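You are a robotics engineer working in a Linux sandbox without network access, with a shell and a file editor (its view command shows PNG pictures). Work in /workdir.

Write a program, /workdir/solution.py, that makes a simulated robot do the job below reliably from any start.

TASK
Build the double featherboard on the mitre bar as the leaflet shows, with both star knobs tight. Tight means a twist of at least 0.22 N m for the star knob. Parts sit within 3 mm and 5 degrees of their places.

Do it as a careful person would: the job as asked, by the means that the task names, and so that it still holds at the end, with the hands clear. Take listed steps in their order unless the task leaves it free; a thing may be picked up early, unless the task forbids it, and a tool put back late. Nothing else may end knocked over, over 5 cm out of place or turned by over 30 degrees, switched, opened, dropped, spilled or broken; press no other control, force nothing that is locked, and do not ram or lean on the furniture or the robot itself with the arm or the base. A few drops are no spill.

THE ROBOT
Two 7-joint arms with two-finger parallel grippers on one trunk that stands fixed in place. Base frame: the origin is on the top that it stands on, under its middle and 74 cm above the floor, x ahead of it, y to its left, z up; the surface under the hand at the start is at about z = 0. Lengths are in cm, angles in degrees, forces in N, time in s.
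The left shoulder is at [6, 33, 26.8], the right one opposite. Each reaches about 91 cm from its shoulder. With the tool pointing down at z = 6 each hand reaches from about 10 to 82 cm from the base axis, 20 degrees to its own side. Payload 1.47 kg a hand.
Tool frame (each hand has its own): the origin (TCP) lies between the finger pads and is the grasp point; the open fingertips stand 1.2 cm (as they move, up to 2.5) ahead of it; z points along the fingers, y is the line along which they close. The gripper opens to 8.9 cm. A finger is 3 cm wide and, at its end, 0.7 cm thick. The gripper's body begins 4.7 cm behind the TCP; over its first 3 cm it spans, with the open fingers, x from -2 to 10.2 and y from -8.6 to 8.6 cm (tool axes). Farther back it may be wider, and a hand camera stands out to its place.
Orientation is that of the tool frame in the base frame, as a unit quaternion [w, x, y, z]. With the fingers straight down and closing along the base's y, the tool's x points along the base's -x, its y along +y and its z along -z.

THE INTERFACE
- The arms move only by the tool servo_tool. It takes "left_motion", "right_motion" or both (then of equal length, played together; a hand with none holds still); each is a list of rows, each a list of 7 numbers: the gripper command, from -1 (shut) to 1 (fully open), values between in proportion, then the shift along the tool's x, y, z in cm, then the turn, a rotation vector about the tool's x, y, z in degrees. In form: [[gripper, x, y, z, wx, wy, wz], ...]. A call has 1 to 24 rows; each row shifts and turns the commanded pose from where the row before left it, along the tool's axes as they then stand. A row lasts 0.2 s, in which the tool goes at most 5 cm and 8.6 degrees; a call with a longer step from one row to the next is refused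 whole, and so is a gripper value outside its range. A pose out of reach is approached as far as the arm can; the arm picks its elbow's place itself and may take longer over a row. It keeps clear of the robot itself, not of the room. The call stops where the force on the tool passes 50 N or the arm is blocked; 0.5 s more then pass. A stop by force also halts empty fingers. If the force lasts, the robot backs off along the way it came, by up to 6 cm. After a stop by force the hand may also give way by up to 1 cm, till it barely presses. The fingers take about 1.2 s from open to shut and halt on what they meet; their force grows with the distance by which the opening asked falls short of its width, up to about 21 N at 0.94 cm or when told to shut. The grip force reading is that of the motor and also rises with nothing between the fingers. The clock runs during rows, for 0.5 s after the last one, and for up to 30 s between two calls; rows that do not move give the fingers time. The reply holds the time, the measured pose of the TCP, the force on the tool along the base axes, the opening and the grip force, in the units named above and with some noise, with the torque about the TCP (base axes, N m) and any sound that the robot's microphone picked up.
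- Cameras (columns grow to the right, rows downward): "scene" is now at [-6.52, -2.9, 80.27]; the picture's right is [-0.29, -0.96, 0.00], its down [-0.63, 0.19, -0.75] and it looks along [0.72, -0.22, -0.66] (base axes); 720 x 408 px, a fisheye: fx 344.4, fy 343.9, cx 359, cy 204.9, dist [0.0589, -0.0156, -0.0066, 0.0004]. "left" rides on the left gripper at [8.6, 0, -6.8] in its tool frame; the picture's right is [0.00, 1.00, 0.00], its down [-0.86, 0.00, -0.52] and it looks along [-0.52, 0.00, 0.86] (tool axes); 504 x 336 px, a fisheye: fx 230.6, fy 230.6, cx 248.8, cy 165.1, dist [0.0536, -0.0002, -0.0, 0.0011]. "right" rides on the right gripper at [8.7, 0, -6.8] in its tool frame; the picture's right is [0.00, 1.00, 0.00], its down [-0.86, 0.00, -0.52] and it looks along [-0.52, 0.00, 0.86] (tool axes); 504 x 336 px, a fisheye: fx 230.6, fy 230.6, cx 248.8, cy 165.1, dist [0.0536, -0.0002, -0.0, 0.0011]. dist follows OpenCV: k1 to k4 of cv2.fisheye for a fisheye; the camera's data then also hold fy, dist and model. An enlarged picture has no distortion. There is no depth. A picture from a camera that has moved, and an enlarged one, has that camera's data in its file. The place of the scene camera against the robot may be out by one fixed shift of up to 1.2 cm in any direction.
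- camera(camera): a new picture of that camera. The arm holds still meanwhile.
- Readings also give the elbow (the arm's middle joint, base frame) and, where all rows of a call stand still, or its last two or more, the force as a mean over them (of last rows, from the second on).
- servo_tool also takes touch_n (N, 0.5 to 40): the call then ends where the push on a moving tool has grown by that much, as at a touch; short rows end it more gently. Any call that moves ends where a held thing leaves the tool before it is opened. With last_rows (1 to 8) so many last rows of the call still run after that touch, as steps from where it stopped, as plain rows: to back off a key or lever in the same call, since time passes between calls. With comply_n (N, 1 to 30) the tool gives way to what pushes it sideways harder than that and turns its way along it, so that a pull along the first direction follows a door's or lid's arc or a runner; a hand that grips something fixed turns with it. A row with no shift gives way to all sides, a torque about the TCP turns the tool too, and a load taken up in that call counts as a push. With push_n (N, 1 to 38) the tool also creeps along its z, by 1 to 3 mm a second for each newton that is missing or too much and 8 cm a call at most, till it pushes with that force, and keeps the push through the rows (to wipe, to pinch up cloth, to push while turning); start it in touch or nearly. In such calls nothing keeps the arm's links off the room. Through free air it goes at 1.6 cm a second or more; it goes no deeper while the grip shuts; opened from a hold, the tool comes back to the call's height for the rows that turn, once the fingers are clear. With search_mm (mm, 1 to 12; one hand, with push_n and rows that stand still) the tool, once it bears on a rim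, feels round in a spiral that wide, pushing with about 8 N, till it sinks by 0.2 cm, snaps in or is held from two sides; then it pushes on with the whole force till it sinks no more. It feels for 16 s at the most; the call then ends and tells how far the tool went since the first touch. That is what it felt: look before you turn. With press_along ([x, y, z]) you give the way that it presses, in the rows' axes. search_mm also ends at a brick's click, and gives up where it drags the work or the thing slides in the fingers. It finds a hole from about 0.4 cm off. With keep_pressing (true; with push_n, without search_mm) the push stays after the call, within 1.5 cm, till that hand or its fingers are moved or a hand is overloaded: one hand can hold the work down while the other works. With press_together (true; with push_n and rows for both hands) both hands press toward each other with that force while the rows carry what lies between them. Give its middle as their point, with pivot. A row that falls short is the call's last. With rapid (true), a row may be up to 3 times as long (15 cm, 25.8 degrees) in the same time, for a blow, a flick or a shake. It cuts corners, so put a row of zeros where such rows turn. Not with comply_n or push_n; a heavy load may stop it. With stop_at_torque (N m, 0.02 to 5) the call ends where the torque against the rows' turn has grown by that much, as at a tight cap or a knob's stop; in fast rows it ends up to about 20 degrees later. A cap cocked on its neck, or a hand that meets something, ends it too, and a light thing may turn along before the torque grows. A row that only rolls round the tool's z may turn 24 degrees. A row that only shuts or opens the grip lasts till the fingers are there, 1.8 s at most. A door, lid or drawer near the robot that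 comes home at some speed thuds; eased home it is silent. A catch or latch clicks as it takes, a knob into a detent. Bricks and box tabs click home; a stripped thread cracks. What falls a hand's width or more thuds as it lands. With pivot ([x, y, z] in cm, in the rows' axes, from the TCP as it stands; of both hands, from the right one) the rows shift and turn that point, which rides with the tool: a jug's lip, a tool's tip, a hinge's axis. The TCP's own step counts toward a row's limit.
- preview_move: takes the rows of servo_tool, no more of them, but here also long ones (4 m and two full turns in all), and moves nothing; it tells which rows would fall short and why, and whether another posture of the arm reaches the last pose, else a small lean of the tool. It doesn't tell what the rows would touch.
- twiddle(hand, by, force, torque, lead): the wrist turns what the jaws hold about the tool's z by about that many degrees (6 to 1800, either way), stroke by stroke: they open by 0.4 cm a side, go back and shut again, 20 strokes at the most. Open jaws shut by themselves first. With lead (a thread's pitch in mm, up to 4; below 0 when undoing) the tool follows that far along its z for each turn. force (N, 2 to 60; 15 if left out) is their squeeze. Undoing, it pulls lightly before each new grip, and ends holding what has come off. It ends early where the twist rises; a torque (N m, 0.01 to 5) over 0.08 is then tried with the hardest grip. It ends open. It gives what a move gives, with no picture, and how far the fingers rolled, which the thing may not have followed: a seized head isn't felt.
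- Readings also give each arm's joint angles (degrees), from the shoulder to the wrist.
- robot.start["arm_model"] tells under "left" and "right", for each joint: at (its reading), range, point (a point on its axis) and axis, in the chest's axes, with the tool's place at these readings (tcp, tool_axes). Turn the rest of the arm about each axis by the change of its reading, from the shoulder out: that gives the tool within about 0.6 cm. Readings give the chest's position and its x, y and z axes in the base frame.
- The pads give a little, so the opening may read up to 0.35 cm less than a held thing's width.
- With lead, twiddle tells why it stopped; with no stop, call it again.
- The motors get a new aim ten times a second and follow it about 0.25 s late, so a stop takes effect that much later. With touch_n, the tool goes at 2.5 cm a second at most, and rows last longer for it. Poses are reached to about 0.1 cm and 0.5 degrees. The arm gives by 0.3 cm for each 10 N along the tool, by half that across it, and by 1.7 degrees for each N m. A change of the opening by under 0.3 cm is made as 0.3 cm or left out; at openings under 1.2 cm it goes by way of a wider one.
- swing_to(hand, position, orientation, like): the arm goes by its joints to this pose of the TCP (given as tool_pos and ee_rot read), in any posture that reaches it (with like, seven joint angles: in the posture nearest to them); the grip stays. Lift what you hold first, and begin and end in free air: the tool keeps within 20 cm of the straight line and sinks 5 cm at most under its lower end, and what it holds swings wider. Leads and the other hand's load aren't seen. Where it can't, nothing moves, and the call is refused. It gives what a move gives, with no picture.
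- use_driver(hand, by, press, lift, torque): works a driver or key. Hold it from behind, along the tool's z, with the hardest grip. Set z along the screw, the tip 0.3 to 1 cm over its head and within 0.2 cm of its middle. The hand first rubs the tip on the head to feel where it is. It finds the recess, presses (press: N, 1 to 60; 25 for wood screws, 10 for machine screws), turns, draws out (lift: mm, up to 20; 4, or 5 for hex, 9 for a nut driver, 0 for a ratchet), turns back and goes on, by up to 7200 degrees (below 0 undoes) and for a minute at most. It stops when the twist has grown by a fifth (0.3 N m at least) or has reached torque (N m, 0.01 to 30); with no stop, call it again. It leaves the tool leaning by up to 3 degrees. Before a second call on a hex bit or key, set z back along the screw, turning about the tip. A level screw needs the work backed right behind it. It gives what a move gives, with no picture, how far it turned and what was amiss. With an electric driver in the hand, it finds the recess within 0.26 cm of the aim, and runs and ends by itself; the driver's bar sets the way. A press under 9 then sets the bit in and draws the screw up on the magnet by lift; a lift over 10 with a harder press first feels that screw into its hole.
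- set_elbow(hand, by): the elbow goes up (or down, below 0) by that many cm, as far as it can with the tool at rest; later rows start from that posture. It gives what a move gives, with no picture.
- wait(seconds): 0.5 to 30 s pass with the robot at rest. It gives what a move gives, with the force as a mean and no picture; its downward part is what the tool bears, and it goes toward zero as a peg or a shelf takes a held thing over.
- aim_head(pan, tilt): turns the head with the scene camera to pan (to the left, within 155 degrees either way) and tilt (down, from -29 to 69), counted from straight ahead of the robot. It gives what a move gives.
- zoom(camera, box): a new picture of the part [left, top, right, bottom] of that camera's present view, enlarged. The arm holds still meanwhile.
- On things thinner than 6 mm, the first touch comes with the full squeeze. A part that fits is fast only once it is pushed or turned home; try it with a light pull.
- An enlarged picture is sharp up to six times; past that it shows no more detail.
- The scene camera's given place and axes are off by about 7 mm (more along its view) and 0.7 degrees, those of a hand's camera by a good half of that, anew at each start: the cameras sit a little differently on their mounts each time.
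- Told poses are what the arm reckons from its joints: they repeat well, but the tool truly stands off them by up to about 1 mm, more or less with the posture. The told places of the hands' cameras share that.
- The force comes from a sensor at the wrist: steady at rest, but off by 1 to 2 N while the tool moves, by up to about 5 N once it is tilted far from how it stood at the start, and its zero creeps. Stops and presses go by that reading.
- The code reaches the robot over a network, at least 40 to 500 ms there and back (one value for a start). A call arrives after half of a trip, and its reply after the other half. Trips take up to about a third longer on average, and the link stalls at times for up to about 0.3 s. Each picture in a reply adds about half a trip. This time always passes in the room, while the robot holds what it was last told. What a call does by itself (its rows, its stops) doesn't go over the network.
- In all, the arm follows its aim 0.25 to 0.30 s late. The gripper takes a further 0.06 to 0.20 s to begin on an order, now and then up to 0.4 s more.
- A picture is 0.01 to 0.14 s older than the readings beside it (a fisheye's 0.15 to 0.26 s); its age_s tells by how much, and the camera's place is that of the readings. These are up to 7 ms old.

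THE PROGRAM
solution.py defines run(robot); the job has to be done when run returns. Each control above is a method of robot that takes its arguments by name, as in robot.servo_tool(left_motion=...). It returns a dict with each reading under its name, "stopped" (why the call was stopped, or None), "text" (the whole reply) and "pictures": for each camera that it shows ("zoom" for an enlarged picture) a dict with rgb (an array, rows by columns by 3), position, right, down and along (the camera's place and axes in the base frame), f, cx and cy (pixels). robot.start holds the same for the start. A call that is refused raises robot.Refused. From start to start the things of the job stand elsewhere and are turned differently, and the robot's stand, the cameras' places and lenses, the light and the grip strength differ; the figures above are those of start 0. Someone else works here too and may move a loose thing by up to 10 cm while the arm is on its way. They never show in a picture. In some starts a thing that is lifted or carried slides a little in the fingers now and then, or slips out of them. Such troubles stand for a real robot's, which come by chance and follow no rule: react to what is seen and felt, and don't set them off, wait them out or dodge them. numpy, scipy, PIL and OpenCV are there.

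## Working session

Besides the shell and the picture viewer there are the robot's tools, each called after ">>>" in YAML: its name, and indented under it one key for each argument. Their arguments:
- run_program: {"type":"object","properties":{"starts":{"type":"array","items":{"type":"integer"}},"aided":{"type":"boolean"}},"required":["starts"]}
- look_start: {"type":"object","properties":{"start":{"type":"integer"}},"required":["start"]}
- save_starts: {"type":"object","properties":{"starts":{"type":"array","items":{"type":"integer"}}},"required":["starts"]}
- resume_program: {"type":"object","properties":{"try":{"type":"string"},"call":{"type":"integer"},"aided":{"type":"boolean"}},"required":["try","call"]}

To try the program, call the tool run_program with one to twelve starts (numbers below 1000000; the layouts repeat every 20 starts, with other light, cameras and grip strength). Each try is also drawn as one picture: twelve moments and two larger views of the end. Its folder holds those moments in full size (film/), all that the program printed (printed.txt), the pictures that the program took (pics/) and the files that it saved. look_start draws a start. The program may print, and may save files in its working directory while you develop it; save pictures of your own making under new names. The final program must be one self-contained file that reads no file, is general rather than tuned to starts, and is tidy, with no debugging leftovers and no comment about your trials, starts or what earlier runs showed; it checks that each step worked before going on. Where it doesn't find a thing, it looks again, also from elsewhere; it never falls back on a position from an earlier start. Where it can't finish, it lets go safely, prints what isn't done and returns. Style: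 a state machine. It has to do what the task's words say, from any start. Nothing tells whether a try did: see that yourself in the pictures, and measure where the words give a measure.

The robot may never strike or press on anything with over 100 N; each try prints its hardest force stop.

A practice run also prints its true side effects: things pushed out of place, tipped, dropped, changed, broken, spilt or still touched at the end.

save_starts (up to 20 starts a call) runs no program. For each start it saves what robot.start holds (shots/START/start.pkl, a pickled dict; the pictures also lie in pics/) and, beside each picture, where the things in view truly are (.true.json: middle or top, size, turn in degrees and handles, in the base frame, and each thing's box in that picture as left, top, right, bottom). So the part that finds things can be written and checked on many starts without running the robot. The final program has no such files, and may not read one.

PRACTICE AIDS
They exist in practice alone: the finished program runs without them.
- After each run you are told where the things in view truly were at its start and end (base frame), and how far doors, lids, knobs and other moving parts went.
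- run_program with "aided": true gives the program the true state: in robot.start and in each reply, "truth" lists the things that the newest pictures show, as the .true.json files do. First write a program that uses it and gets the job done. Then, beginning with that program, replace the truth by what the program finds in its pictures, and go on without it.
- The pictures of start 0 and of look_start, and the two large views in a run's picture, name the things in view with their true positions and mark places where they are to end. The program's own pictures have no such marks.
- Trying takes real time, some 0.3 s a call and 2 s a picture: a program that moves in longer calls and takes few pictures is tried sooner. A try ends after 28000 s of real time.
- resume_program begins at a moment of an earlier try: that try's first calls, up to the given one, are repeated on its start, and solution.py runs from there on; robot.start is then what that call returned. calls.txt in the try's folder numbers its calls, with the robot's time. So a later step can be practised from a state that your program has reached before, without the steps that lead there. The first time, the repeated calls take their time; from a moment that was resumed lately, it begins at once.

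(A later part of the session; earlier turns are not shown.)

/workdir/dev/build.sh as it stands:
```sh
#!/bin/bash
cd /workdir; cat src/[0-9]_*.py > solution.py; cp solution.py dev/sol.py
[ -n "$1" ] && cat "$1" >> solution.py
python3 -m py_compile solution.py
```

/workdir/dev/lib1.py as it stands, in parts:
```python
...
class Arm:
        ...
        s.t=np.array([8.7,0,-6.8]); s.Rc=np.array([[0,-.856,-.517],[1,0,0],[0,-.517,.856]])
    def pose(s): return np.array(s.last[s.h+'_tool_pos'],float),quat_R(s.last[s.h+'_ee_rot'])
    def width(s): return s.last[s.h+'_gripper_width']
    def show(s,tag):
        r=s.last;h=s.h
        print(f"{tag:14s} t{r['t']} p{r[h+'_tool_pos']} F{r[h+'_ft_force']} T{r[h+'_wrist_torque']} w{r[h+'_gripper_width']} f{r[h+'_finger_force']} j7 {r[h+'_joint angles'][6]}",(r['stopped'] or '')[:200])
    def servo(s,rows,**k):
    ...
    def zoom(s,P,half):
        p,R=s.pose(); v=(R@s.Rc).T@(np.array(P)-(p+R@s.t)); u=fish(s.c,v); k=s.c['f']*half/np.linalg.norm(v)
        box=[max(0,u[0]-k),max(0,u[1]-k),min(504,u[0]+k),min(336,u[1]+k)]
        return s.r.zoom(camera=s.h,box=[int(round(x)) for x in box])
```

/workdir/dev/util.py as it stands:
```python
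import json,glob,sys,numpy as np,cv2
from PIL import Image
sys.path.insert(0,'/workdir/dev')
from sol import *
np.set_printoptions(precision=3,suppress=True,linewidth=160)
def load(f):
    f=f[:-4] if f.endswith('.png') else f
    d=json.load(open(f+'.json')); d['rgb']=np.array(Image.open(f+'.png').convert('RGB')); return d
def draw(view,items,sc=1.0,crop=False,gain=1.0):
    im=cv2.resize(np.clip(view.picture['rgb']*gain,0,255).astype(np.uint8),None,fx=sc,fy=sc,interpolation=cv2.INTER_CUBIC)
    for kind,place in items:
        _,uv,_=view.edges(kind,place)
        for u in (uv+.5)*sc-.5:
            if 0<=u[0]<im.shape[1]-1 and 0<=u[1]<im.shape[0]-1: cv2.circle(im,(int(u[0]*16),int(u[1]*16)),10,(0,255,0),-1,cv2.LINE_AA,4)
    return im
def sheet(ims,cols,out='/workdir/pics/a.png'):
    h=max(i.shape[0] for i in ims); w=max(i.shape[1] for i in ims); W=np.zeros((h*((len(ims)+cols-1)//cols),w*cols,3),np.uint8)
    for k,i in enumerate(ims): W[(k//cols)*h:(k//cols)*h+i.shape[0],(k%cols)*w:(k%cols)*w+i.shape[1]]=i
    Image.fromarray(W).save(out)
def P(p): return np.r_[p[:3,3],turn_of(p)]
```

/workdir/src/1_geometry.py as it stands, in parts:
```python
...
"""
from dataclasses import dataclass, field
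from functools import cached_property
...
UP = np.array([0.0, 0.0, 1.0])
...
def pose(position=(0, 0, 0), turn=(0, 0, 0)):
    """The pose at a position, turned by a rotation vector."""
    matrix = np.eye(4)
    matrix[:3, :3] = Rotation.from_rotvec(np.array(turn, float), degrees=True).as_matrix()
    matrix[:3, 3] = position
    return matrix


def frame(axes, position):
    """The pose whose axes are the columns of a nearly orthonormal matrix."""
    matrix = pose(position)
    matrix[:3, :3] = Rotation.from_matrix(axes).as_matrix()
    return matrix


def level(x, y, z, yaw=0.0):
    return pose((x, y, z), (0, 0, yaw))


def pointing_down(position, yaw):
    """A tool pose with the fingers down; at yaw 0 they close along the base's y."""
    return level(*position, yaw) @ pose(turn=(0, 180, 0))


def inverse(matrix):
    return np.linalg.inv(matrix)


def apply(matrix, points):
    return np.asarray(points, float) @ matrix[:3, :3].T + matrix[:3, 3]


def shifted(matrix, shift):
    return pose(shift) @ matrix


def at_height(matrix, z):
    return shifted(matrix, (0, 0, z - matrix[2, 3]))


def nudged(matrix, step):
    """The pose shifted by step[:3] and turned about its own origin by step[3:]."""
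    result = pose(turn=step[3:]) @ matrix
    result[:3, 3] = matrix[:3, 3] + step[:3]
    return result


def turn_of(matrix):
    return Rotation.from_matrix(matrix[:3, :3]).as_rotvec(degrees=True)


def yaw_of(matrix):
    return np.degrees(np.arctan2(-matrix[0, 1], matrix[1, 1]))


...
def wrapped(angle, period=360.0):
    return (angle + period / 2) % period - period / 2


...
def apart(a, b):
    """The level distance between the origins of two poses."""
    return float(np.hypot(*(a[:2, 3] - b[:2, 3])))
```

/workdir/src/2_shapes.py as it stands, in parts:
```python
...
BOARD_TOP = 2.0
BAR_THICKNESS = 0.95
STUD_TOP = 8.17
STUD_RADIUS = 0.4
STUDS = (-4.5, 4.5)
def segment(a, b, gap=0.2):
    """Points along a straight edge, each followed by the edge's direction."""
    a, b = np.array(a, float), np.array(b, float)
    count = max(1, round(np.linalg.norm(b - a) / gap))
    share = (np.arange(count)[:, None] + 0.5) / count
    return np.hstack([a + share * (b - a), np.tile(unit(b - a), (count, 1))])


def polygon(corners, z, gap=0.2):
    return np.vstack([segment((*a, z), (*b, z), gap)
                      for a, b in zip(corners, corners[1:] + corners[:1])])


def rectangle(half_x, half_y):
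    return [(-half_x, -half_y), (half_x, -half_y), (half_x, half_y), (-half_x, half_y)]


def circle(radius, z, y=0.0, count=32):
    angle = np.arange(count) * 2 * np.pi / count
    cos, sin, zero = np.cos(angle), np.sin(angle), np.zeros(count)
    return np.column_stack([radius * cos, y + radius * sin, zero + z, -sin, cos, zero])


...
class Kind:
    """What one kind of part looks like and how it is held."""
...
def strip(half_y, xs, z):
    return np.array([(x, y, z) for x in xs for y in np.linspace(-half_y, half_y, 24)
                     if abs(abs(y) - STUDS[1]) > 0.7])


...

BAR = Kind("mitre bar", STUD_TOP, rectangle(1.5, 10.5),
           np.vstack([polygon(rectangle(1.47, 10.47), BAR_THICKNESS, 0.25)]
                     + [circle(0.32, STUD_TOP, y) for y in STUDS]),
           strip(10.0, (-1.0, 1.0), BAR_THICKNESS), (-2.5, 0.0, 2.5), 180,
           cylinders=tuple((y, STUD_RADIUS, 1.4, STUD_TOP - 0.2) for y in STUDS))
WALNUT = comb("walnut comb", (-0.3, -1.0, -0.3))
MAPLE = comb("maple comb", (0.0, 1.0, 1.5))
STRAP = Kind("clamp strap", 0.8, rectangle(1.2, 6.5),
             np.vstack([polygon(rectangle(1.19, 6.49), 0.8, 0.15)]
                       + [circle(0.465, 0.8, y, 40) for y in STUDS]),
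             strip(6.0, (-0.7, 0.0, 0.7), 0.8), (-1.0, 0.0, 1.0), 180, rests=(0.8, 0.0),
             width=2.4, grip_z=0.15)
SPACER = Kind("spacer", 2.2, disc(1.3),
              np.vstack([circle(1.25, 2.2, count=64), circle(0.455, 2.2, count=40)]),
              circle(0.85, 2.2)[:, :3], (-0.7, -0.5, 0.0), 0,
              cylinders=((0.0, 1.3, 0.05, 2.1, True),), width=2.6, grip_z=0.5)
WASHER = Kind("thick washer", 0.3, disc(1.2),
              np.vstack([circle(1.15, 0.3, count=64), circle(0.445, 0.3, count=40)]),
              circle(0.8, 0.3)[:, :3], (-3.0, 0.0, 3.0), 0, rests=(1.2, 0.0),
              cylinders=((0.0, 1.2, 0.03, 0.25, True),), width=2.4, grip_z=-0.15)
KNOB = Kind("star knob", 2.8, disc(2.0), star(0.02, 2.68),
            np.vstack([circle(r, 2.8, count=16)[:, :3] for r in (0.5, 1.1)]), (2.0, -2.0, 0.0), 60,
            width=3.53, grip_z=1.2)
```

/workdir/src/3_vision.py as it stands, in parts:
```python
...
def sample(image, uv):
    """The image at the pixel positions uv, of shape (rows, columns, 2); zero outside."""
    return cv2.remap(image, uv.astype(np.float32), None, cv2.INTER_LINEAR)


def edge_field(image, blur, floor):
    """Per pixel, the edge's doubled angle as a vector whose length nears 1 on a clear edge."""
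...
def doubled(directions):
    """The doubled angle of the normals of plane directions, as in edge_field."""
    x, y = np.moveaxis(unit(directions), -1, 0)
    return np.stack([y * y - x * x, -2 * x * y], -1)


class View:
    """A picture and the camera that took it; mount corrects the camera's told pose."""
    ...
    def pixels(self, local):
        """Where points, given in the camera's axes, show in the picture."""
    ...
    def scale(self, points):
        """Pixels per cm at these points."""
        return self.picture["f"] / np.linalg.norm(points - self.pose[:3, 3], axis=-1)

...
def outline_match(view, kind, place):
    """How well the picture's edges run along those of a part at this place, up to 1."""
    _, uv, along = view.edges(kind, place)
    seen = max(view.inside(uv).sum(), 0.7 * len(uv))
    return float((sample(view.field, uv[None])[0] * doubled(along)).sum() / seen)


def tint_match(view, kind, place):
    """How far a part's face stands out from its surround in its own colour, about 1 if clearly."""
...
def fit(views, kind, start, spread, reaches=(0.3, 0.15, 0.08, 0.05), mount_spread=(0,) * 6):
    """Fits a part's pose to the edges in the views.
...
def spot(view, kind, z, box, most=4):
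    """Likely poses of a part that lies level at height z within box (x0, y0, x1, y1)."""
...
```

```bash
cd /workdir
python3 - <<'EOF'
import re
p='/workdir/src/2_shapes.py'; s=open(p).read()
s=s.replace("BAR_THICKNESS = 0.95\nSTUD_TOP = 8.17","BAR_THICKNESS = 0.93\nSTUD_TOP = 8.23")
old=s[s.index('BAR = Kind("mitre bar"'):s.index('WALNUT = ')]
new='''BAR = Kind("mitre bar", STUD_TOP, rectangle(1.5, 10.5),
           np.vstack([polygon(rectangle(1.47, 10.47), BAR_THICKNESS - 0.04, 0.25)]
                     + [circle(0.3, STUD_TOP, y) for y in STUDS]),
           strip(10.0, (-1.0, 1.0), BAR_THICKNESS), (-2.5, 0.0, 2.5), 180,
           cylinders=tuple((y, STUD_RADIUS, 1.4, STUD_TOP - 0.2) for y in STUDS))
'''
s=s.replace(old,new)
s=s.rstrip('\n')+'''


def stud_tips(covered, studs):
    """What shows of the studs over a stack of that height."""
    low = min(covered + 0.15, STUD_TOP - 0.5)
    return replace(BAR, top=np.vstack([circle(0.3, STUD_TOP, y, 48) for y in studs]),
                   cylinders=tuple((y, STUD_RADIUS - 0.01, low, STUD_TOP - 0.2) for y in studs))


@dataclass
class Step:
    """One part of the leaflet: seat is its underside over the bar's, y its place along the bar."""
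    kind: Kind
    seat: float
    y: float


def leaflet_steps():
    steps, seat = [], BAR_THICKNESS
    for kind, places in ((WALNUT, (0.0,)), (SPACER, STUDS), (MAPLE, (0.0,)), (STRAP, (0.0,)),
                         (WASHER, STUDS), (KNOB, STUDS)):
        steps += [Step(kind, seat, y) for y in places]
        seat += kind.height
    return steps


'''
open(p,'w').write(s)
p='/workdir/src/1_geometry.py'; s=open(p).read()
s=s.replace("from dataclasses import dataclass, field","from dataclasses import dataclass, replace")
open(p,'w').write(s)
p='/workdir/src/3_vision.py'; s=open(p).read()
s=s.rstrip('\n')+'''


def box_round(place, margin):
    x, y = place[:2, 3]
    return x - margin, y - margin, x + margin, y + margin


def box_corners(box):
    return np.array([(x, y, BOARD_TOP + 1.0) for x in box[::2] for y in box[1::2]])


@dataclass
class Sighting:
    kind: Kind
    place: np.ndarray
    match: float


def sightings(view, kind, box, heights, slack=0.1):
    """The parts of a kind that lie in box at one of the heights, the best match first.

    slack is how far their height may seem to be off in this view.
    """
    found = []
    for z in heights:
        for place in spot(view, kind, z, box):
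            if tint_match(view, kind, place) > 0.15:
                spread = (0.5, 0.5, slack, 0, 0, 3.0 if kind.period else 0)
                place = fit([view], kind, place, spread, (0.3, 0.15, 0.08))[0]
                found.append(Sighting(kind, place, outline_match(view, kind, place)))
    best = []
    for one in sorted(found, key=lambda one: -one.match):
        if one.match > 0.5 and all(apart(one.place, other.place) > 2.0 for other in best):
            best.append(one)
    return best


def zoom_box(lens, camera, points):
    """The part of a camera's wide view that holds the points; lens is any such view."""
    uv = lens.pixels(apply(inverse(camera), points))
    size = np.array(lens.picture["rgb"].shape[1::-1])
    low = np.clip(uv.min(0), 0, size - 30)
    high = np.clip(uv.max(0), low + 30, size)
    return [int(value) for value in (*low, *high)]


def mount_from(views, bars):
    """The camera mount's correction and the bar's pose that agree best with single-view fits."""
    def poses(values):
        return pose(values[:3], values[3:6]), level(*values[6:8], BOARD_TOP, values[8])

    def misses(values):
        mount, bar = poses(values)
        return np.concatenate([0.05 * values[:6]] + [
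            (apply(inverse(view.told @ mount) @ bar, BAR.corners)
             - apply(inverse(view.pose) @ seen, BAR.corners)).ravel()
            for view, seen in zip(views, bars)])

    start = [0] * 6 + [*bars[0][:2, 3], yaw_of(bars[0])]
    return poses(least_squares(misses, start, loss="soft_l1", f_scale=0.05).x)


def held_place(view, kind, tool, grip):
    """Where a part sits in the fingers, though it may have slid or swung from grip."""
    expected = tool @ grip
    points = view.edges(kind, expected)[0]
    edges = kind.edges(apply(inverse(expected), view.pose[:3, 3]))[::max(1, len(points) // 150)]
    field = edge_field(view.image, max(1.3, 0.03 * float(view.scale(expected[:3, 3]))), 0.005)
    slides = np.array([(x, 0.0, z) for x in np.arange(-1.5, 1.51, 0.05)
                       for z in np.arange(-0.6, 1.51, 0.1)])
    slides = slides[np.argsort(np.linalg.norm(slides, axis=1))]
    to_camera = inverse(view.pose) @ tool
    middle = apply(grip, (kind.grip_x, 0.0, kind.height / 2))
    starts = [expected]
    for swing in (0, -2, 2, -4, 4, -7, 7, -10, 10, -14, 14, -20, 20, -28, 28):
        swung = pose(middle, (0, swing, 0)) @ pose(-middle) @ grip
        local = apply(to_camera, apply(swung, edges[:, :3])[None] + slides[:, None])
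        uv = view.pixels(local)
        along = view.pixels(local + 0.01 * edges[:, 3:] @ (to_camera @ swung)[:3, :3].T) - uv
        score = (sample(field, uv) * doubled(along)).sum(2).mean(1)
        starts.append((score.max(), tool @ shifted(swung, slides[score.argmax()])))
    starts[1:] = [start for _, start in sorted(starts[1:], key=lambda pair: -pair[0])[:3]]
    spread = (0.1, 0.1, 0.1, 1.0, 1.0, 1.0 if kind.period else 0)
    places = [fit([view], kind, start, spread, (0.12, 0.07, 0.04))[0] for start in starts]
    matches = [outline_match(view, kind, place) for place in places]
    best = 0 if matches[0] > max(matches) - 0.04 else int(np.argmax(matches))
    return Sighting(kind, places[best], matches[best])


'''
open(p,'w').write(s)
EOF
cat > src/4_arm.py <<'EOF'
# ---------------------------------------------------------------- the arms

TRAVEL_Z = 20.0
FULL_OPENING = 8.88
ELBOW_LIMIT = 26.0


class Setback(Exception):
    """A step did not work out; the state machine looks again and retries."""


def fingertips(opening):
    """How far the fingertips stand ahead of the TCP."""
    return float(np.interp(opening, (0, 2.4, 3.6, 4.4, 5.6, 7.1, 8.9),
                           (2.38, 2.47, 2.40, 2.33, 2.12, 1.80, 1.18)))


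def hand_clearance(tool, opening, obstacles):
    """The least distance between the gripper and the points in obstacles."""
    tip, half = fingertips(opening), opening / 2
    boxes = (((-1.5, half, tip - 1.6), (1.5, half + 0.8, tip)),
             ((-1.5, half, tip - 4.0), (1.5, half + 1.8, tip - 1.6)),
             ((-1.5, half, -4.7), (1.5, half + 4.2, tip - 4.0)),
             ((-2.5, 0.0, -20.0), (2.5, 8.6, -4.7)),
             ((6.5, 0.0, -12.0), (10.4, 2.0, -4.7)))
    points = apply(inverse(tool), obstacles)
    points[:, 1] = np.abs(points[:, 1])
    gaps = [np.maximum(low - points, points - high) for low, high in boxes]
    return min(float((np.linalg.norm(np.maximum(gap, 0), axis=1) + np.minimum(gap.max(1), 0)).min())
               for gap in gaps)


class Arm:
    """One arm with its gripper and camera. aim follows the pose that it was last sent to."""

    def __init__(self, robot, side):
        self.robot, self.side = robot, side
        self.outward = 1.0 if side == "left" else -1.0
        self.reading = robot.start
        self.model = robot.start["arm_model"][side]
        self.chest = frame(np.array(robot.start["chest axes"]).T, robot.start["chest position"])
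        self.lens = View(robot.start["pictures"][side])
        self.camera = inverse(self.tool) @ self.lens.told
        self.mount = np.eye(4)
        self.aim = self.tool
        self.command = 1.0
        self.bar = None

    def value(self, name):
        return np.array(self.reading[f"{self.side}_{name}"], float)

    @property
    def tool(self):
        w, x, y, z = self.value("ee_rot")
        return frame(Rotation.from_quat([x, y, z, w]).as_matrix(), self.value("tool_pos"))

    @property
    def opening(self):
        return float(self.value("gripper_width"))

    def holds(self, kind):
        return abs(self.opening - kind.width) < 0.05 * kind.width

    def call(self, control, **arguments):
        self.reading = getattr(self.robot, control)(**arguments)
        return self.reading["stopped"]

    def servo(self, rows, **options):
        rows = [[self.command, *map(float, row)] for row in rows]
        return self.call("servo_tool", **{f"{self.side}_motion": rows}, **options)

    def rest(self, rows=2):
        self.servo(np.zeros((rows, 6)))

    def jaws(self, opening):
        self.command = float(np.clip(2 * opening / FULL_OPENING - 1, -1, 1))
        self.rest(1)

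    def move(self, target, speed=15.0, **options):
        """Goes to target in a straight line; returns why it stopped short, if it did."""
        start = self.aim
        shift, turn = target[:3, 3] - start[:3, 3], turn_of(inverse(start) @ target)
        count = int(np.ceil(max(np.linalg.norm(shift) / (0.2 * speed), np.linalg.norm(turn) / 8, 1)))
        rows = [np.r_[shift @ (start @ pose(turn=turn * i / count))[:3, :3], turn] / count
                for i in range(count)]
        for first in range(0, count, 24):
            stopped = self.servo(rows[first:first + 24], **options)
            if stopped:
                share = (self.tool[:3, 3] - start[:3, 3]) @ shift / max(shift @ shift, 1e-6)
                self.aim = shifted(start, share * shift) @ pose(turn=np.clip(share, 0, 1) * turn)
                self.follow_tool(0.0)
                return stopped
        self.aim = target
        self.follow_tool(0.0 if options else 0.25)
        return None

    def follow_tool(self, gain):
        """Keeps aim true: it follows the readings slowly, and at once if they are far off."""
        step = np.r_[self.tool[:3, 3] - self.aim[:3, 3], turn_of(self.tool @ inverse(self.aim))]
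        lost = np.linalg.norm(step[:3]) > 0.6 or np.linalg.norm(step[3:]) > 2.0
        self.aim = nudged(self.aim, step * (1.0 if lost else gain))

    def go(self, target, speed=15.0):
        """A move through free air."""
        stopped = self.move(target, speed)
        if stopped or np.linalg.norm(self.tool[:3, 3] - target[:3, 3]) > 0.6:
            raise Setback(f"the {self.side} arm fell short: {stopped or 'out of reach'}")

    def lower(self, z, speed, touch):
        """Goes straight down to height z; True if it touched something on the way."""
        return bool(self.move(at_height(self.aim, z), speed, touch_n=touch))

    def rise(self, z, speed=12.0):
        if self.aim[2, 3] < z - 0.1:
            self.move(at_height(self.aim, z), speed)

    def chain(self, angles):
        """The tool's pose and the elbow's position at these joint angles."""
        model, links = self.model, [self.chest]
        for point, axis, change in zip(model["point"], model["axis"], angles - np.array(model["at"])):
            links.append(links[-1] @ pose(point, np.multiply(axis, change)) @ pose(np.negative(point)))
        return (links[7] @ frame(np.array(model["tool_axes"]).T, model["tcp"]),
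                apply(links[3], model["point"][3]))

    def posture(self, target):
        """Joint angles for target with the elbow up and inboard, or None if out of reach."""
        def misses(angles):
            tool, elbow = self.chain(angles)
            return np.r_[tool[:3, 3] - target[:3, 3], turn_of(inverse(tool) @ target),
                         0.1 * max(0.0, self.outward * elbow[1] - ELBOW_LIMIT), 0.002 * angles[2]]

        reach = target[:3, 3] - apply(self.chest, self.model["point"][0])
        bearing = -self.outward * np.degrees(np.arctan2(reach[1], reach[0]))
        roll = wrapped(bearing + self.outward * yaw_of(target) + 180)
        limits = np.array(self.model["range"]) + (8, -8)
        start = np.clip([bearing, 0, 10, 130, 0, 55, roll], limits[:, 0] + 1, limits[:, 1] - 1)
        result = least_squares(misses, start, bounds=limits.T, ftol=1e-4, max_nfev=40)
        return result.x if np.abs(result.fun[:6]).max() < 0.2 and result.x[3] > 45 else None

    def travel(self, target):
        """Takes the empty hand up, over and down to target, with the elbow kept inboard."""
        self.rise(TRAVEL_Z)
        over = at_height(target, max(TRAVEL_Z, target[2, 3]))
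        angles = self.posture(over)
        if angles is None:
            raise Setback(f"the {self.side} arm does not reach there")
        x, y, z, w = Rotation.from_matrix(over[:3, :3]).as_quat()
        try:
            stopped = self.call("swing_to", hand=self.side, position=over[:3, 3].tolist(),
                                orientation=[w, x, y, z], like=angles.tolist())
        except self.robot.Refused as refusal:
            raise Setback(f"the {self.side} arm cannot swing there: {refusal}") from None
        self.aim = self.tool if stopped else over
        self.follow_tool(0.25)
        self.go(target)

    def look(self, points, margin=0.5):
        """An enlarged picture of the points and what lies within margin of them."""
        self.rest()
        around = np.vstack([np.eye(3), -np.eye(3)]) * margin
        points = (np.asarray(points)[:, None] + around).reshape(-1, 3)
        box = zoom_box(self.lens, self.tool @ self.camera @ self.mount, points)
        return View(self.robot.zoom(camera=self.side, box=box)["pictures"]["zoom"], self.mount)

    def tool_in(self, view):
        """The tool's pose when it took that view; the camera's data tell it finely."""
        return view.told @ inverse(self.camera)


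class Head:
    """The scene camera."""

    def __init__(self, robot):
        self.robot = robot
        self.mount = np.eye(4)
        self.lens = None

    def turn(self, pan, tilt):
        self.robot.aim_head(pan=pan, tilt=tilt)
        self.lens = View(self.robot.camera(camera="scene")["pictures"]["scene"])

    def look(self, box):
        frame_box = zoom_box(self.lens, self.lens.told @ self.mount, box_corners(box))
        return View(self.robot.zoom(camera="scene", box=frame_box)["pictures"]["zoom"], self.mount)


EOF
cat > src/5_job.py <<'EOF'
# ---------------------------------------------------------------- the job

THREAD_PITCH_MM = 1.25
KNOB_TORQUE = 0.35
MAX_SETBACKS = 8
CALIBRATION_VIEWS = ((-55, 3, 5), (40, -4, -5), (100, 4, -4), (155, -3, 5), (0, 4, 5), (0, -3, -6))


class Job:
    """The state machine: each state is a method that returns the next one."""

    def __init__(self, robot):
        self.robot = robot
        self.arms = [Arm(robot, "left"), Arm(robot, "right")]
        self.head = Head(robot)
        self.steps = leaflet_steps()
        self.done = 0
        self.setbacks = 0
        self.bar = None
        self.loose = []
        self.arm = None
        self.part = None
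        self.grip = None
        self.misses = 0

    @property
    def step(self):
        return self.steps[self.done]

    @property
    def kind(self):
        return self.step.kind

    def run(self):
        state = self.find_bar
        while state:
            try:
                state = state()
            except (Setback, self.robot.Refused) as setback:
                print(f"setback in {state.__name__}: {setback}")
                self.setbacks += 1
                state = self.recover if self.setbacks <= MAX_SETBACKS else self.give_up

    # ---- places

    def work_yaw(self, arm):
        """The fingers close across the bar, with the camera on the inner side."""
        return yaw_of(self.bar) + 90 * arm.outward

    def place_of(self, step, arm):
        return arm.bar @ pose((0, step.y, step.seat))

    def park(self, arm):
        x, y = self.bar[:2, 3]
        place = pointing_down((max(x + 7, 35), y + 27 * arm.outward, 24), 90 * arm.outward)
        if np.linalg.norm(place - arm.aim) > 1.0:
            arm.travel(place)

    def use(self, arm):
        self.park(next(other for other in self.arms if other is not arm))
        self.arm = arm

    def board_halves(self):
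        x, y = self.bar[:2, 3]
        return [(x - 15, y + low, x + 24, y + low + 48) for low in (-45, -3)]

    def is_fitted(self, sighting):
        return any(step.kind is sighting.kind
                   and apart(sighting.place, self.bar @ pose((0, step.y, 0))) < 1.0
                   for step in self.steps[:self.done])

    def loose_in(self, view, kind, box, slack=0.1):
        heights = [BOARD_TOP + rest for rest in kind.rests]
        return [one for one in sightings(view, kind, box, heights, slack) if not self.is_fitted(one)]

    def obstacles(self):
        """Points on the bar, the stack and the loose parts other than the one in hand."""
        points = [apply(self.bar, polygon(rectangle(2.9, 12.0), 0.8, 0.4)[:, :3])]
        points += [apply(self.bar, segment((0, y, 0), (0, y, STUD_TOP), 0.4)[:, :3]) for y in STUDS]
        things = [(step.kind, self.bar @ pose((0, step.y, step.seat))) for step in self.steps[:self.done]]
        things += [(one.kind, one.place) for one in self.loose if one is not self.part]
        for kind, place in things:
            points += [apply(place, polygon(kind.outline, z, 0.4)[:, :3]) for z in (0, kind.height)]
        return np.vstack(points)

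    def grasp_for(self, arm, part):
        """The tool pose and opening that take the part with the most room round the fingers."""
        kind, place = part.kind, part.place
        x, y, _ = apply(place, (kind.grip_x, 0, 0))
        tips = max(place[2, 3] + kind.grip_z, BOARD_TOP + 0.08)
        best = self.work_yaw(arm)
        first = yaw_of(place) + 90 if kind.period else best
        obstacles = self.obstacles()
        options = []
        for yaw in first + np.arange(0, 360, min(kind.period, 180) or 15):
            tool = pointing_down((x, y, tips + fingertips(kind.width)), yaw)
            for extra in (1.6, 0.9):
                room = hand_clearance(tool, kind.width + extra, obstacles)
                cost = abs(wrapped(yaw - best)) / 400 - min(room, 0.6) - 0.1 * extra
                options.append((cost, kind.width + extra, tool))
        for _, opening, tool in sorted(options, key=lambda option: option[0]):
            if arm.posture(at_height(tool, TRAVEL_Z)) is not None:
                return tool, opening
        raise Setback(f"the {kind.name} is out of the {arm.side} arm's reach")

    # ---- states: getting ready

    def find_bar(self):
        """Looks for the mitre bar, with the head turned several ways if need be."""
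        box = (12, -32, 52, 32)
        for pan, tilt in ((0, 62), (20, 60), (-20, 60)):
            self.head.turn(pan, tilt)
            found = sightings(self.head.look(box), BAR, box, [BOARD_TOP], slack=1.0)
            if found:
                x, y = found[0].place[:2, 3]
                self.bar = level(x, y, BOARD_TOP, wrapped(yaw_of(found[0].place), 180))
                return self.calibrate
            for arm in self.arms:
                arm.rise(arm.aim[2, 3] + 4)
        raise Setback("the mitre bar is not in sight")

    def calibrate(self):
        """Learns how each hand's camera truly sits, from views of the bar from several sides."""
        for arm in self.arms:
            if arm.bar is not None:
                continue
            self.use(arm)
            arm.jaws(FULL_OPENING)
            views, bars, cameras = [], [], []
            for turn, x, y in CALIBRATION_VIEWS:
                arm.travel(pointing_down(apply(at_height(self.bar, TRAVEL_Z), (x, y, 0)),
                                         self.work_yaw(arm) + turn * arm.outward))
                view = arm.look(apply(self.bar, BAR.corners), 1.5)
                found = sightings(view, BAR, box_round(self.bar, 4), BOARD_TOP + np.array([-1, 0, 1]), 1.0)
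                if found:
                    place = fit([view], BAR, found[0].place, (0.3, 0.3, 0.3, 0.7, 0.7, 1), (0.2, 0.1))[0]
                    views.append(view)
                    bars.append(place @ level(0, 0, 0, 0 if place[:3, 1] @ self.bar[:3, 1] > 0 else 180))
                    cameras.append(inverse(arm.tool) @ view.told)
            if len(views) < 5:
                raise Setback("the hand's camera does not see the mitre bar well")
            mount, bar = mount_from(views, bars)
            for view in views:
                view.pose = view.told @ mount
            bar, change = fit(views, BAR, bar, (0.2, 0.2, 0, 0, 0, 0.3), (0.15, 0.08, 0.05), (0.2,) * 6)
            if np.median([outline_match(view, BAR, bar) for view in views]) < 0.6:
                raise Setback("the views of the mitre bar do not agree")
            arm.camera = frame(np.mean(cameras, 0)[:3, :3], np.mean(cameras, 0)[:3, 3])
            arm.mount, arm.bar, self.bar = mount @ change, bar, bar
            self.note("calibrated", bar, arm.mount, [outline_match(view, BAR, bar) for view in views])
        return self.survey

    def survey(self):
        """Notes where all loose parts lie, from the head with both arms out of the way."""
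        for arm in self.arms:
            self.park(arm)
        self.head.turn(0, 62)
        if not self.done:
            box = box_round(self.bar, 4)
            view = self.head.look(box_round(self.bar, 14))
            for found in sightings(view, BAR, box, [BOARD_TOP], 0.3)[:1]:
                seen = level(*found.place[:3, 3], wrapped(yaw_of(found.place), 180))
                self.head.mount = inverse(view.told) @ self.bar @ inverse(seen) @ view.pose
        self.loose = []
        kinds = {step.kind.name: step.kind for step in self.steps[self.done:]}
        for box in self.board_halves():
            view = self.head.look(box)
            for kind in kinds.values():
                self.loose += [one for one in self.loose_in(view, kind, box) if not any(
                    other.kind is kind and apart(one.place, other.place) < 2 for other in self.loose)]
        for one in self.loose:
            self.note(one.kind.name, one.place, one.match)
        return self.choose

    # ---- states: fetching a part

    def choose(self):
        """Picks the next part of the leaflet and the arm on its side."""
        if self.done == len(self.steps):
            return self.finish
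        known = [one for one in self.loose if one.kind is self.kind]
        if not known:
            return self.search
        best = max(one.match for one in known)
        self.part = min((one for one in known if one.match > best - 0.2),
                        key=lambda one: apart(one.place, self.bar))
        before = self.arm
        side = self.part.place[1, 3] - self.bar[1, 3]
        self.use(self.arms[0 if side > 8 or (side > -8 and self.part.place[1, 3] > 6) else 1])
        if self.arm is not before or not self.done:
            self.measure_studs()
        return self.approach

    def measure_studs(self):
        """Looks at the stack from over the bar and renews this arm's idea of the bar's pose."""
        arm = self.arm
        arm.jaws(FULL_OPENING)
        capped = [step.y for step in self.steps[:self.done] if step.kind is KNOB]
        over = pointing_down((*arm.bar[:2, 3], 16.0), self.work_yaw(arm))
        if apart(arm.aim, over) < 6 and abs(wrapped(yaw_of(arm.aim) - yaw_of(over))) < 20:
            arm.rise(16.0)
            arm.go(over)
        else:
            arm.travel(over)
        tips = stud_tips(self.step.seat + 1.0, [y for y in STUDS if y not in capped])
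        view = arm.look(apply(arm.bar, tips.top[:, :3]), 1.2)
        bar = fit([view], tips, arm.bar, (0.1, 0.1, 0, 0, 0, 0.4), (0.2, 0.1, 0.05, 0.04))[0]
        self.note("studs", bar, outline_match(view, tips, bar))
        if outline_match(view, tips, bar) > 0.45:
            arm.bar = bar

    def search(self):
        """Sweeps the board with the hands' cameras for a part that the head does not see."""
        x, y = self.bar[:2, 3]
        for dx, dy in ((7, 26), (12, 9), (-6, 9), (-6, -9), (12, -9), (7, -26)):
            self.use(self.arms[0 if dy > 0 else 1])
            self.arm.jaws(FULL_OPENING)
            over = pointing_down((x + dx, y + dy, TRAVEL_Z + 4), self.work_yaw(self.arm))
            self.arm.travel(over)
            box = box_round(over, 16)
            found = self.loose_in(self.arm.look(box_corners(box)), self.kind, box)
            if found:
                self.loose += found
                return self.choose
        raise Setback(f"no loose {self.kind.name} is in sight")

    def approach(self):
        """Goes over the part and looks at it from high up and from close by."""
        arm, kind, part = self.arm, self.kind, self.part
        arm.jaws(FULL_OPENING)
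        arm.travel(at_height(self.grasp_for(arm, part)[0], TRAVEL_Z))
        for margin in (1.5, 12.0):
            far = arm.look(apply(part.place, kind.corners), margin + 1)
            found = self.loose_in(far, kind, box_round(part.place, margin))
            if found:
                break
        else:
            raise Setback(f"the {kind.name} is no longer where it was")
        seen = min(found, key=lambda one: apart(one.place, part.place))
        moved = apart(seen.place, part.place) > 1.5
        part.place = seen.place
        if moved:
            print(f"the {kind.name} has moved")
            return self.approach
        tool, opening = self.grasp_for(arm, part)
        arm.go(at_height(tool, TRAVEL_Z))
        arm.jaws(opening)
        if arm.move(shifted(tool, 3.5 * UP), 12.0):
            raise Setback(f"the way down to the {kind.name} is barred")
        near = arm.look(apply(part.place, kind.corners), 0.6)
        spread = (0.3, 0.3, 0.3, 1.0, 1.0, 2.0 if kind.period else 0)
        free = fit([far, near], kind, part.place, spread)[0]
        rest = min(BOARD_TOP + np.array(kind.rests), key=lambda z: abs(z - free[2, 3]))
        spread = (0.2, 0.2, 0, 0, 0, 2.0 if kind.period else 0)
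        part.place = fit([far, near], kind, level(*free[:2, 3], rest, yaw_of(free)), spread, (0.1, 0.05))[0]
        self.note("free", free, "level", part.place, outline_match(far, kind, part.place), outline_match(near, kind, part.place))
        if outline_match(near, kind, part.place) < 0.4:
            raise Setback(f"the {kind.name} does not lie as it seemed")
        return self.grasp

    def grasp(self):
        arm, kind = self.arm, self.kind
        tool, opening = self.grasp_for(arm, self.part)
        arm.jaws(opening)
        arm.go(shifted(tool, (kind.height + 0.6) * UP), 6.0)
        if arm.lower(tool[2, 3], 2.0, 4.0) and arm.aim[2, 3] > tool[2, 3] + 0.15:
            raise Setback(f"the fingers met something beside the {kind.name}")
        arm.jaws(0.0)
        if not arm.holds(kind):
            raise Setback(f"the fingers did not close on the {kind.name}")
        place = self.part.place
        self.grip = inverse(arm.tool) @ place
        if not kind.period:
            self.grip = frame(pointing_down((0, 0, 0), 0)[:3, :3].T, self.grip[:3, 3])
        self.misses = 0
        return self.carry

    # ---- states: fitting a part

    def tool_over(self, height):
        """The tool pose that holds the part over its place, its underside at that height."""
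        place = at_height(self.place_of(self.step, self.arm), height)
        period = self.kind.period or 5.0
        tools = [place @ level(0, 0, 0, yaw) @ inverse(self.grip) for yaw in np.arange(0, 360, period)]
        return min(tools, key=lambda tool: abs(wrapped(yaw_of(tool) - self.work_yaw(self.arm))))

    def check_hold(self):
        if not self.arm.holds(self.kind):
            raise Setback(f"the {self.kind.name} slipped out of the fingers")

    def carry(self):
        """Lifts the part clear and brings it over the studs."""
        arm = self.arm
        over = self.tool_over(BOARD_TOP + STUD_TOP + 1.5)
        arm.move(shifted(arm.aim, 1.5 * UP), 3.0)
        self.check_hold()
        arm.move(at_height(arm.aim, over[2, 3]), 8.0)
        self.check_hold()
        arm.move(over, 10.0)
        self.check_hold()
        return self.align

    def align(self):
        """Measures how the part sits in the fingers now."""
        arm, kind = self.arm, self.kind
        view = arm.look(apply(arm.tool @ self.grip, kind.corners), 0.7)
        self.check_hold()
        tool = arm.tool_in(view)
        seen = held_place(view, kind, tool, self.grip)
        self.note("held", self.grip, inverse(tool) @ seen.place, seen.match)
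        if seen.match > 0.4:
            self.grip = inverse(tool) @ seen.place
        return self.insert

    def underside(self):
        return (self.arm.tool @ self.grip)[2, 3]

    def insert(self):
        """Lowers the part over the studs until it sits on the stack."""
        arm, kind = self.arm, self.kind
        tip, seat = BOARD_TOP + STUD_TOP, BOARD_TOP + self.step.seat
        arm.move(self.tool_over(tip + 0.5), 3.0)
        self.check_hold()
        touched = arm.move(self.tool_over(max(tip - 0.9, seat - 0.2)), 0.6, touch_n=6.0)
        self.check_hold()
        self.note("entered", self.underside(), arm.value("ft_force"), bool(touched))
        if kind is KNOB:
            return self.screw
        if touched and self.underside() > tip - 0.45:
            arm.move(self.tool_over(tip + 1.0), 3.0)
            self.misses += 1
            if self.misses > 2:
                raise Setback(f"the {kind.name} does not go over the studs")
            return self.align
        if not touched:
            arm.move(self.tool_over(seat - 0.3), 2.0, touch_n=8.0)
        self.note("seated", self.underside() - seat, arm.value("ft_force"))
        return self.release

    def screw(self):
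        arm = self.arm
        for _ in range(4):
            arm.call("twiddle", hand=arm.side, by=1080, lead=THREAD_PITCH_MM, torque=KNOB_TORQUE)
            arm.aim = arm.tool
            self.note("twiddle", self.underside(), arm.reading["stopped"], arm.reading["text"].split("head pan")[1])
            if arm.reading["stopped"]:
                break
        return self.release

    def release(self):
        arm = self.arm
        arm.jaws(self.kind.width + 1.2)
        arm.rise(15.5, 6.0)
        return self.verify

    def verify(self):
        """Looks whether the part lies in its place."""
        arm, kind, step = self.arm, self.kind, self.step
        arm.jaws(FULL_OPENING)
        place = self.place_of(step, arm)
        view = arm.look(apply(place, kind.corners), 0.8)
        found = sightings(view, kind, box_round(place, 0.5), [place[2, 3]], 0.05)
        seen = fit([view], kind, found[0].place if found else place, (0.1, 0.1, 0.05, 0, 0, 1), (0.15, 0.08, 0.05))[0]
        self.note("verify", inverse(place) @ seen, outline_match(view, kind, seen), len(found))
        self.loose.remove(self.part)
        self.done += 1
        self.setbacks = 0
        print(f"{kind.name} fitted")
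        if self.done < len(self.steps):
            self.measure_studs()
        return self.choose

    # ---- states: trouble and the end

    def recover(self):
        if self.arm:
            self.arm.jaws(min(FULL_OPENING, self.arm.opening + 1.2))
            self.arm.rise(TRAVEL_Z, 6.0)
        if self.bar is None:
            return self.find_bar
        return self.calibrate

    def finish(self):
        for arm in self.arms:
            self.park(arm)
        print("the featherboard is built")

    def give_up(self):
        print("not done:", ", ".join(step.kind.name for step in self.steps[self.done:]))

    def note(self, *things):
        pass


def run(robot):
    Job(robot).run()
EOF
cat > dev/tail.py <<'EOF'


def _fmt(x):
    if isinstance(x,np.ndarray) and x.shape==(4,4):
        r=turn_of(x) if x[2,2]>0 else turn_of(pose(turn=(0,180,0))@x)
        return '<%.2f %.2f %.2f|%.1f %.1f %.1f>'%(*x[:3,3],*r)
    if isinstance(x,(float,np.floating)): return '%.2f'%x
    if isinstance(x,(list,tuple,np.ndarray)): return '['+' '.join(_fmt(v) for v in x)+']'
    return str(x).replace('\n',' | ')
import pickle as _pk, io as _io
_LOG=open('log.txt','w'); _STATE=[]
def _note(self,*things):
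    print('  #%d'%_N[0],*[_fmt(t) for t in things],file=_LOG,flush=True)
    _STATE.append((_N[0],things,{a.side:(a.mount,a.camera,a.bar) for a in self.arms},self.arm and self.arm.side))
    _pk.dump(_STATE,open('state.pkl','wb'))
Job.note=_note
_N=[0]; _print=print
def print(*a,**k):
    if 'file' not in k: _print('#%d'%_N[0],*a,file=_LOG,flush=True)
    if 'file' in k or not str(a[0]).endswith('fitted'): _print(*a,**k)
class _Spy:
    def __init__(s,r): s._r=r; s.start=r.start; s.Refused=r.Refused; s.elbow=0; s.f=open('trace.txt','w')
    def __getattr__(s,n):
        def f(**k):
            r=getattr(s._r,n)(**k); _N[0]+=1
            if 'left_elbow' in r:
                h=k.get('hand') or ('left' if 'left_motion' in k else 'right')
                s.elbow=max(s.elbow,r['left_elbow'][1]) if _N[0]>8 else 0
                _print(_N[0],n,h,r['t'],r[h+'_tool_pos'],'F',r[h+'_ft_force'],'T',r[h+'_wrist_torque'],'w',r[h+'_gripper_width'],'e',r[h+'_elbow'][1],'j7',r[h+'_joint angles'][6],(r['stopped'] or '')[:160],'SOUND' if 'sound' in r['text'] or 'thud' in r['text'] else '',file=s.f,flush=True)
            else: _print(_N[0],n,k,file=s.f,flush=True)
            if 'truth' in r and n=='zoom': _print('   truth',[(t['name'],t['centre'],t['yaw'],t['tilt']) for t in r['truth'] if 'board' not in t['name']],file=s.f,flush=True)
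            return r
        return f
def run(robot):
    s=_Spy(robot); Job(s).run(); print('max left elbow y',s.elbow)
EOF
dev/build.sh dev/tail.py
cat > dev/t_ik.py <<'EOF'
from util import *
import pickle,time,types
for s in (0,3,8,14,16,1):
    r=types.SimpleNamespace(start=pickle.load(open(f'/workdir/shots/{s}/start.pkl','rb')))
    y0={0:2,3:7,8:-8,14:-13,16:-8,1:-3}[s]
    for side in ('left','right'):
        a=Arm(r,side); t=time.time(); T=pointing_down((35.5,y0+27*a.outward,24),90*a.outward); q=a.posture(T); q0=a.value('joint angles')
        path=[a.chain(q0+(q-q0)*u) for u in np.linspace(0,1,11)]
        print(s,side,q.round(0),'elbow y',np.round([p[1][1] for p in path[::2]]),'max x',max(p[0][0,3] for p in path).round(1),'min z',min(p[0][2,3] for p in path).round(1),round(time.time()-t,2))
EOF
cd dev; python3 t_ik.py
```

```text
0 left [-20. -39.  23. 146.  15.  71. -97.] elbow y [29. 28. 27. 27. 26. 26.] max x 45.1 min z 24.0 0.07
0 right [-19. -38.  28. 144.  18.  71. -92.] elbow y [-32. -33. -33. -32. -29. -26.] max x 39.0 min z 24.0 0.06
3 left [ -23.  -38.   18.  146.   11.   70. -103.] elbow y [31. 30. 29. 28. 27. 26.] max x 42.1 min z 24.0 0.1
3 right [-17. -37.  34. 142.  21.  71. -86.] elbow y [-29. -31. -32. -31. -29. -26.] max x 46.2 min z 24.0 0.1
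8 left [-17. -36.  36. 141.  21.  71. -84.] elbow y [34. 35. 34. 32. 30. 26.] max x 44.0 min z 24.0 0.17
8 right [ -24.  -37.   17.  146.   11.   70. -104.] elbow y [-40. -41. -40. -37. -32. -26.] max x 43.7 min z 24.0 0.04
14 left [-17. -33.  42. 137.  23.  70. -78.] elbow y [36. 36. 35. 33. 30. 26.] max x 38.1 min z 24.0 0.07
14 right [ -28.  -35.   13.  145.    8.   69. -111.] elbow y [-50. -47. -43. -37. -31. -26.] max x 39.8 min z 24.0 0.04
16 left [-17. -36.  36. 141.  21.  71. -84.] elbow y [38. 38. 37. 34. 31. 26.] max x 37.6 min z 24.0 0.06
16 right [ -24.  -37.   17.  146.   11.   70. -104.] elbow y [-49. -47. -43. -38. -32. -26.] max x 40.1 min z 24.0 0.04
1 left [-18. -38.  29. 144.  19.  71. -91.] elbow y [44. 42. 39. 35. 31. 26.] max x 35.5 min z 24.0 0.05
1 right [-21. -39.  22. 146.  14.  71. -98.] elbow y [-36. -36. -35. -33. -30. -26.] max x 38.0 min z 24.0 0.04
```

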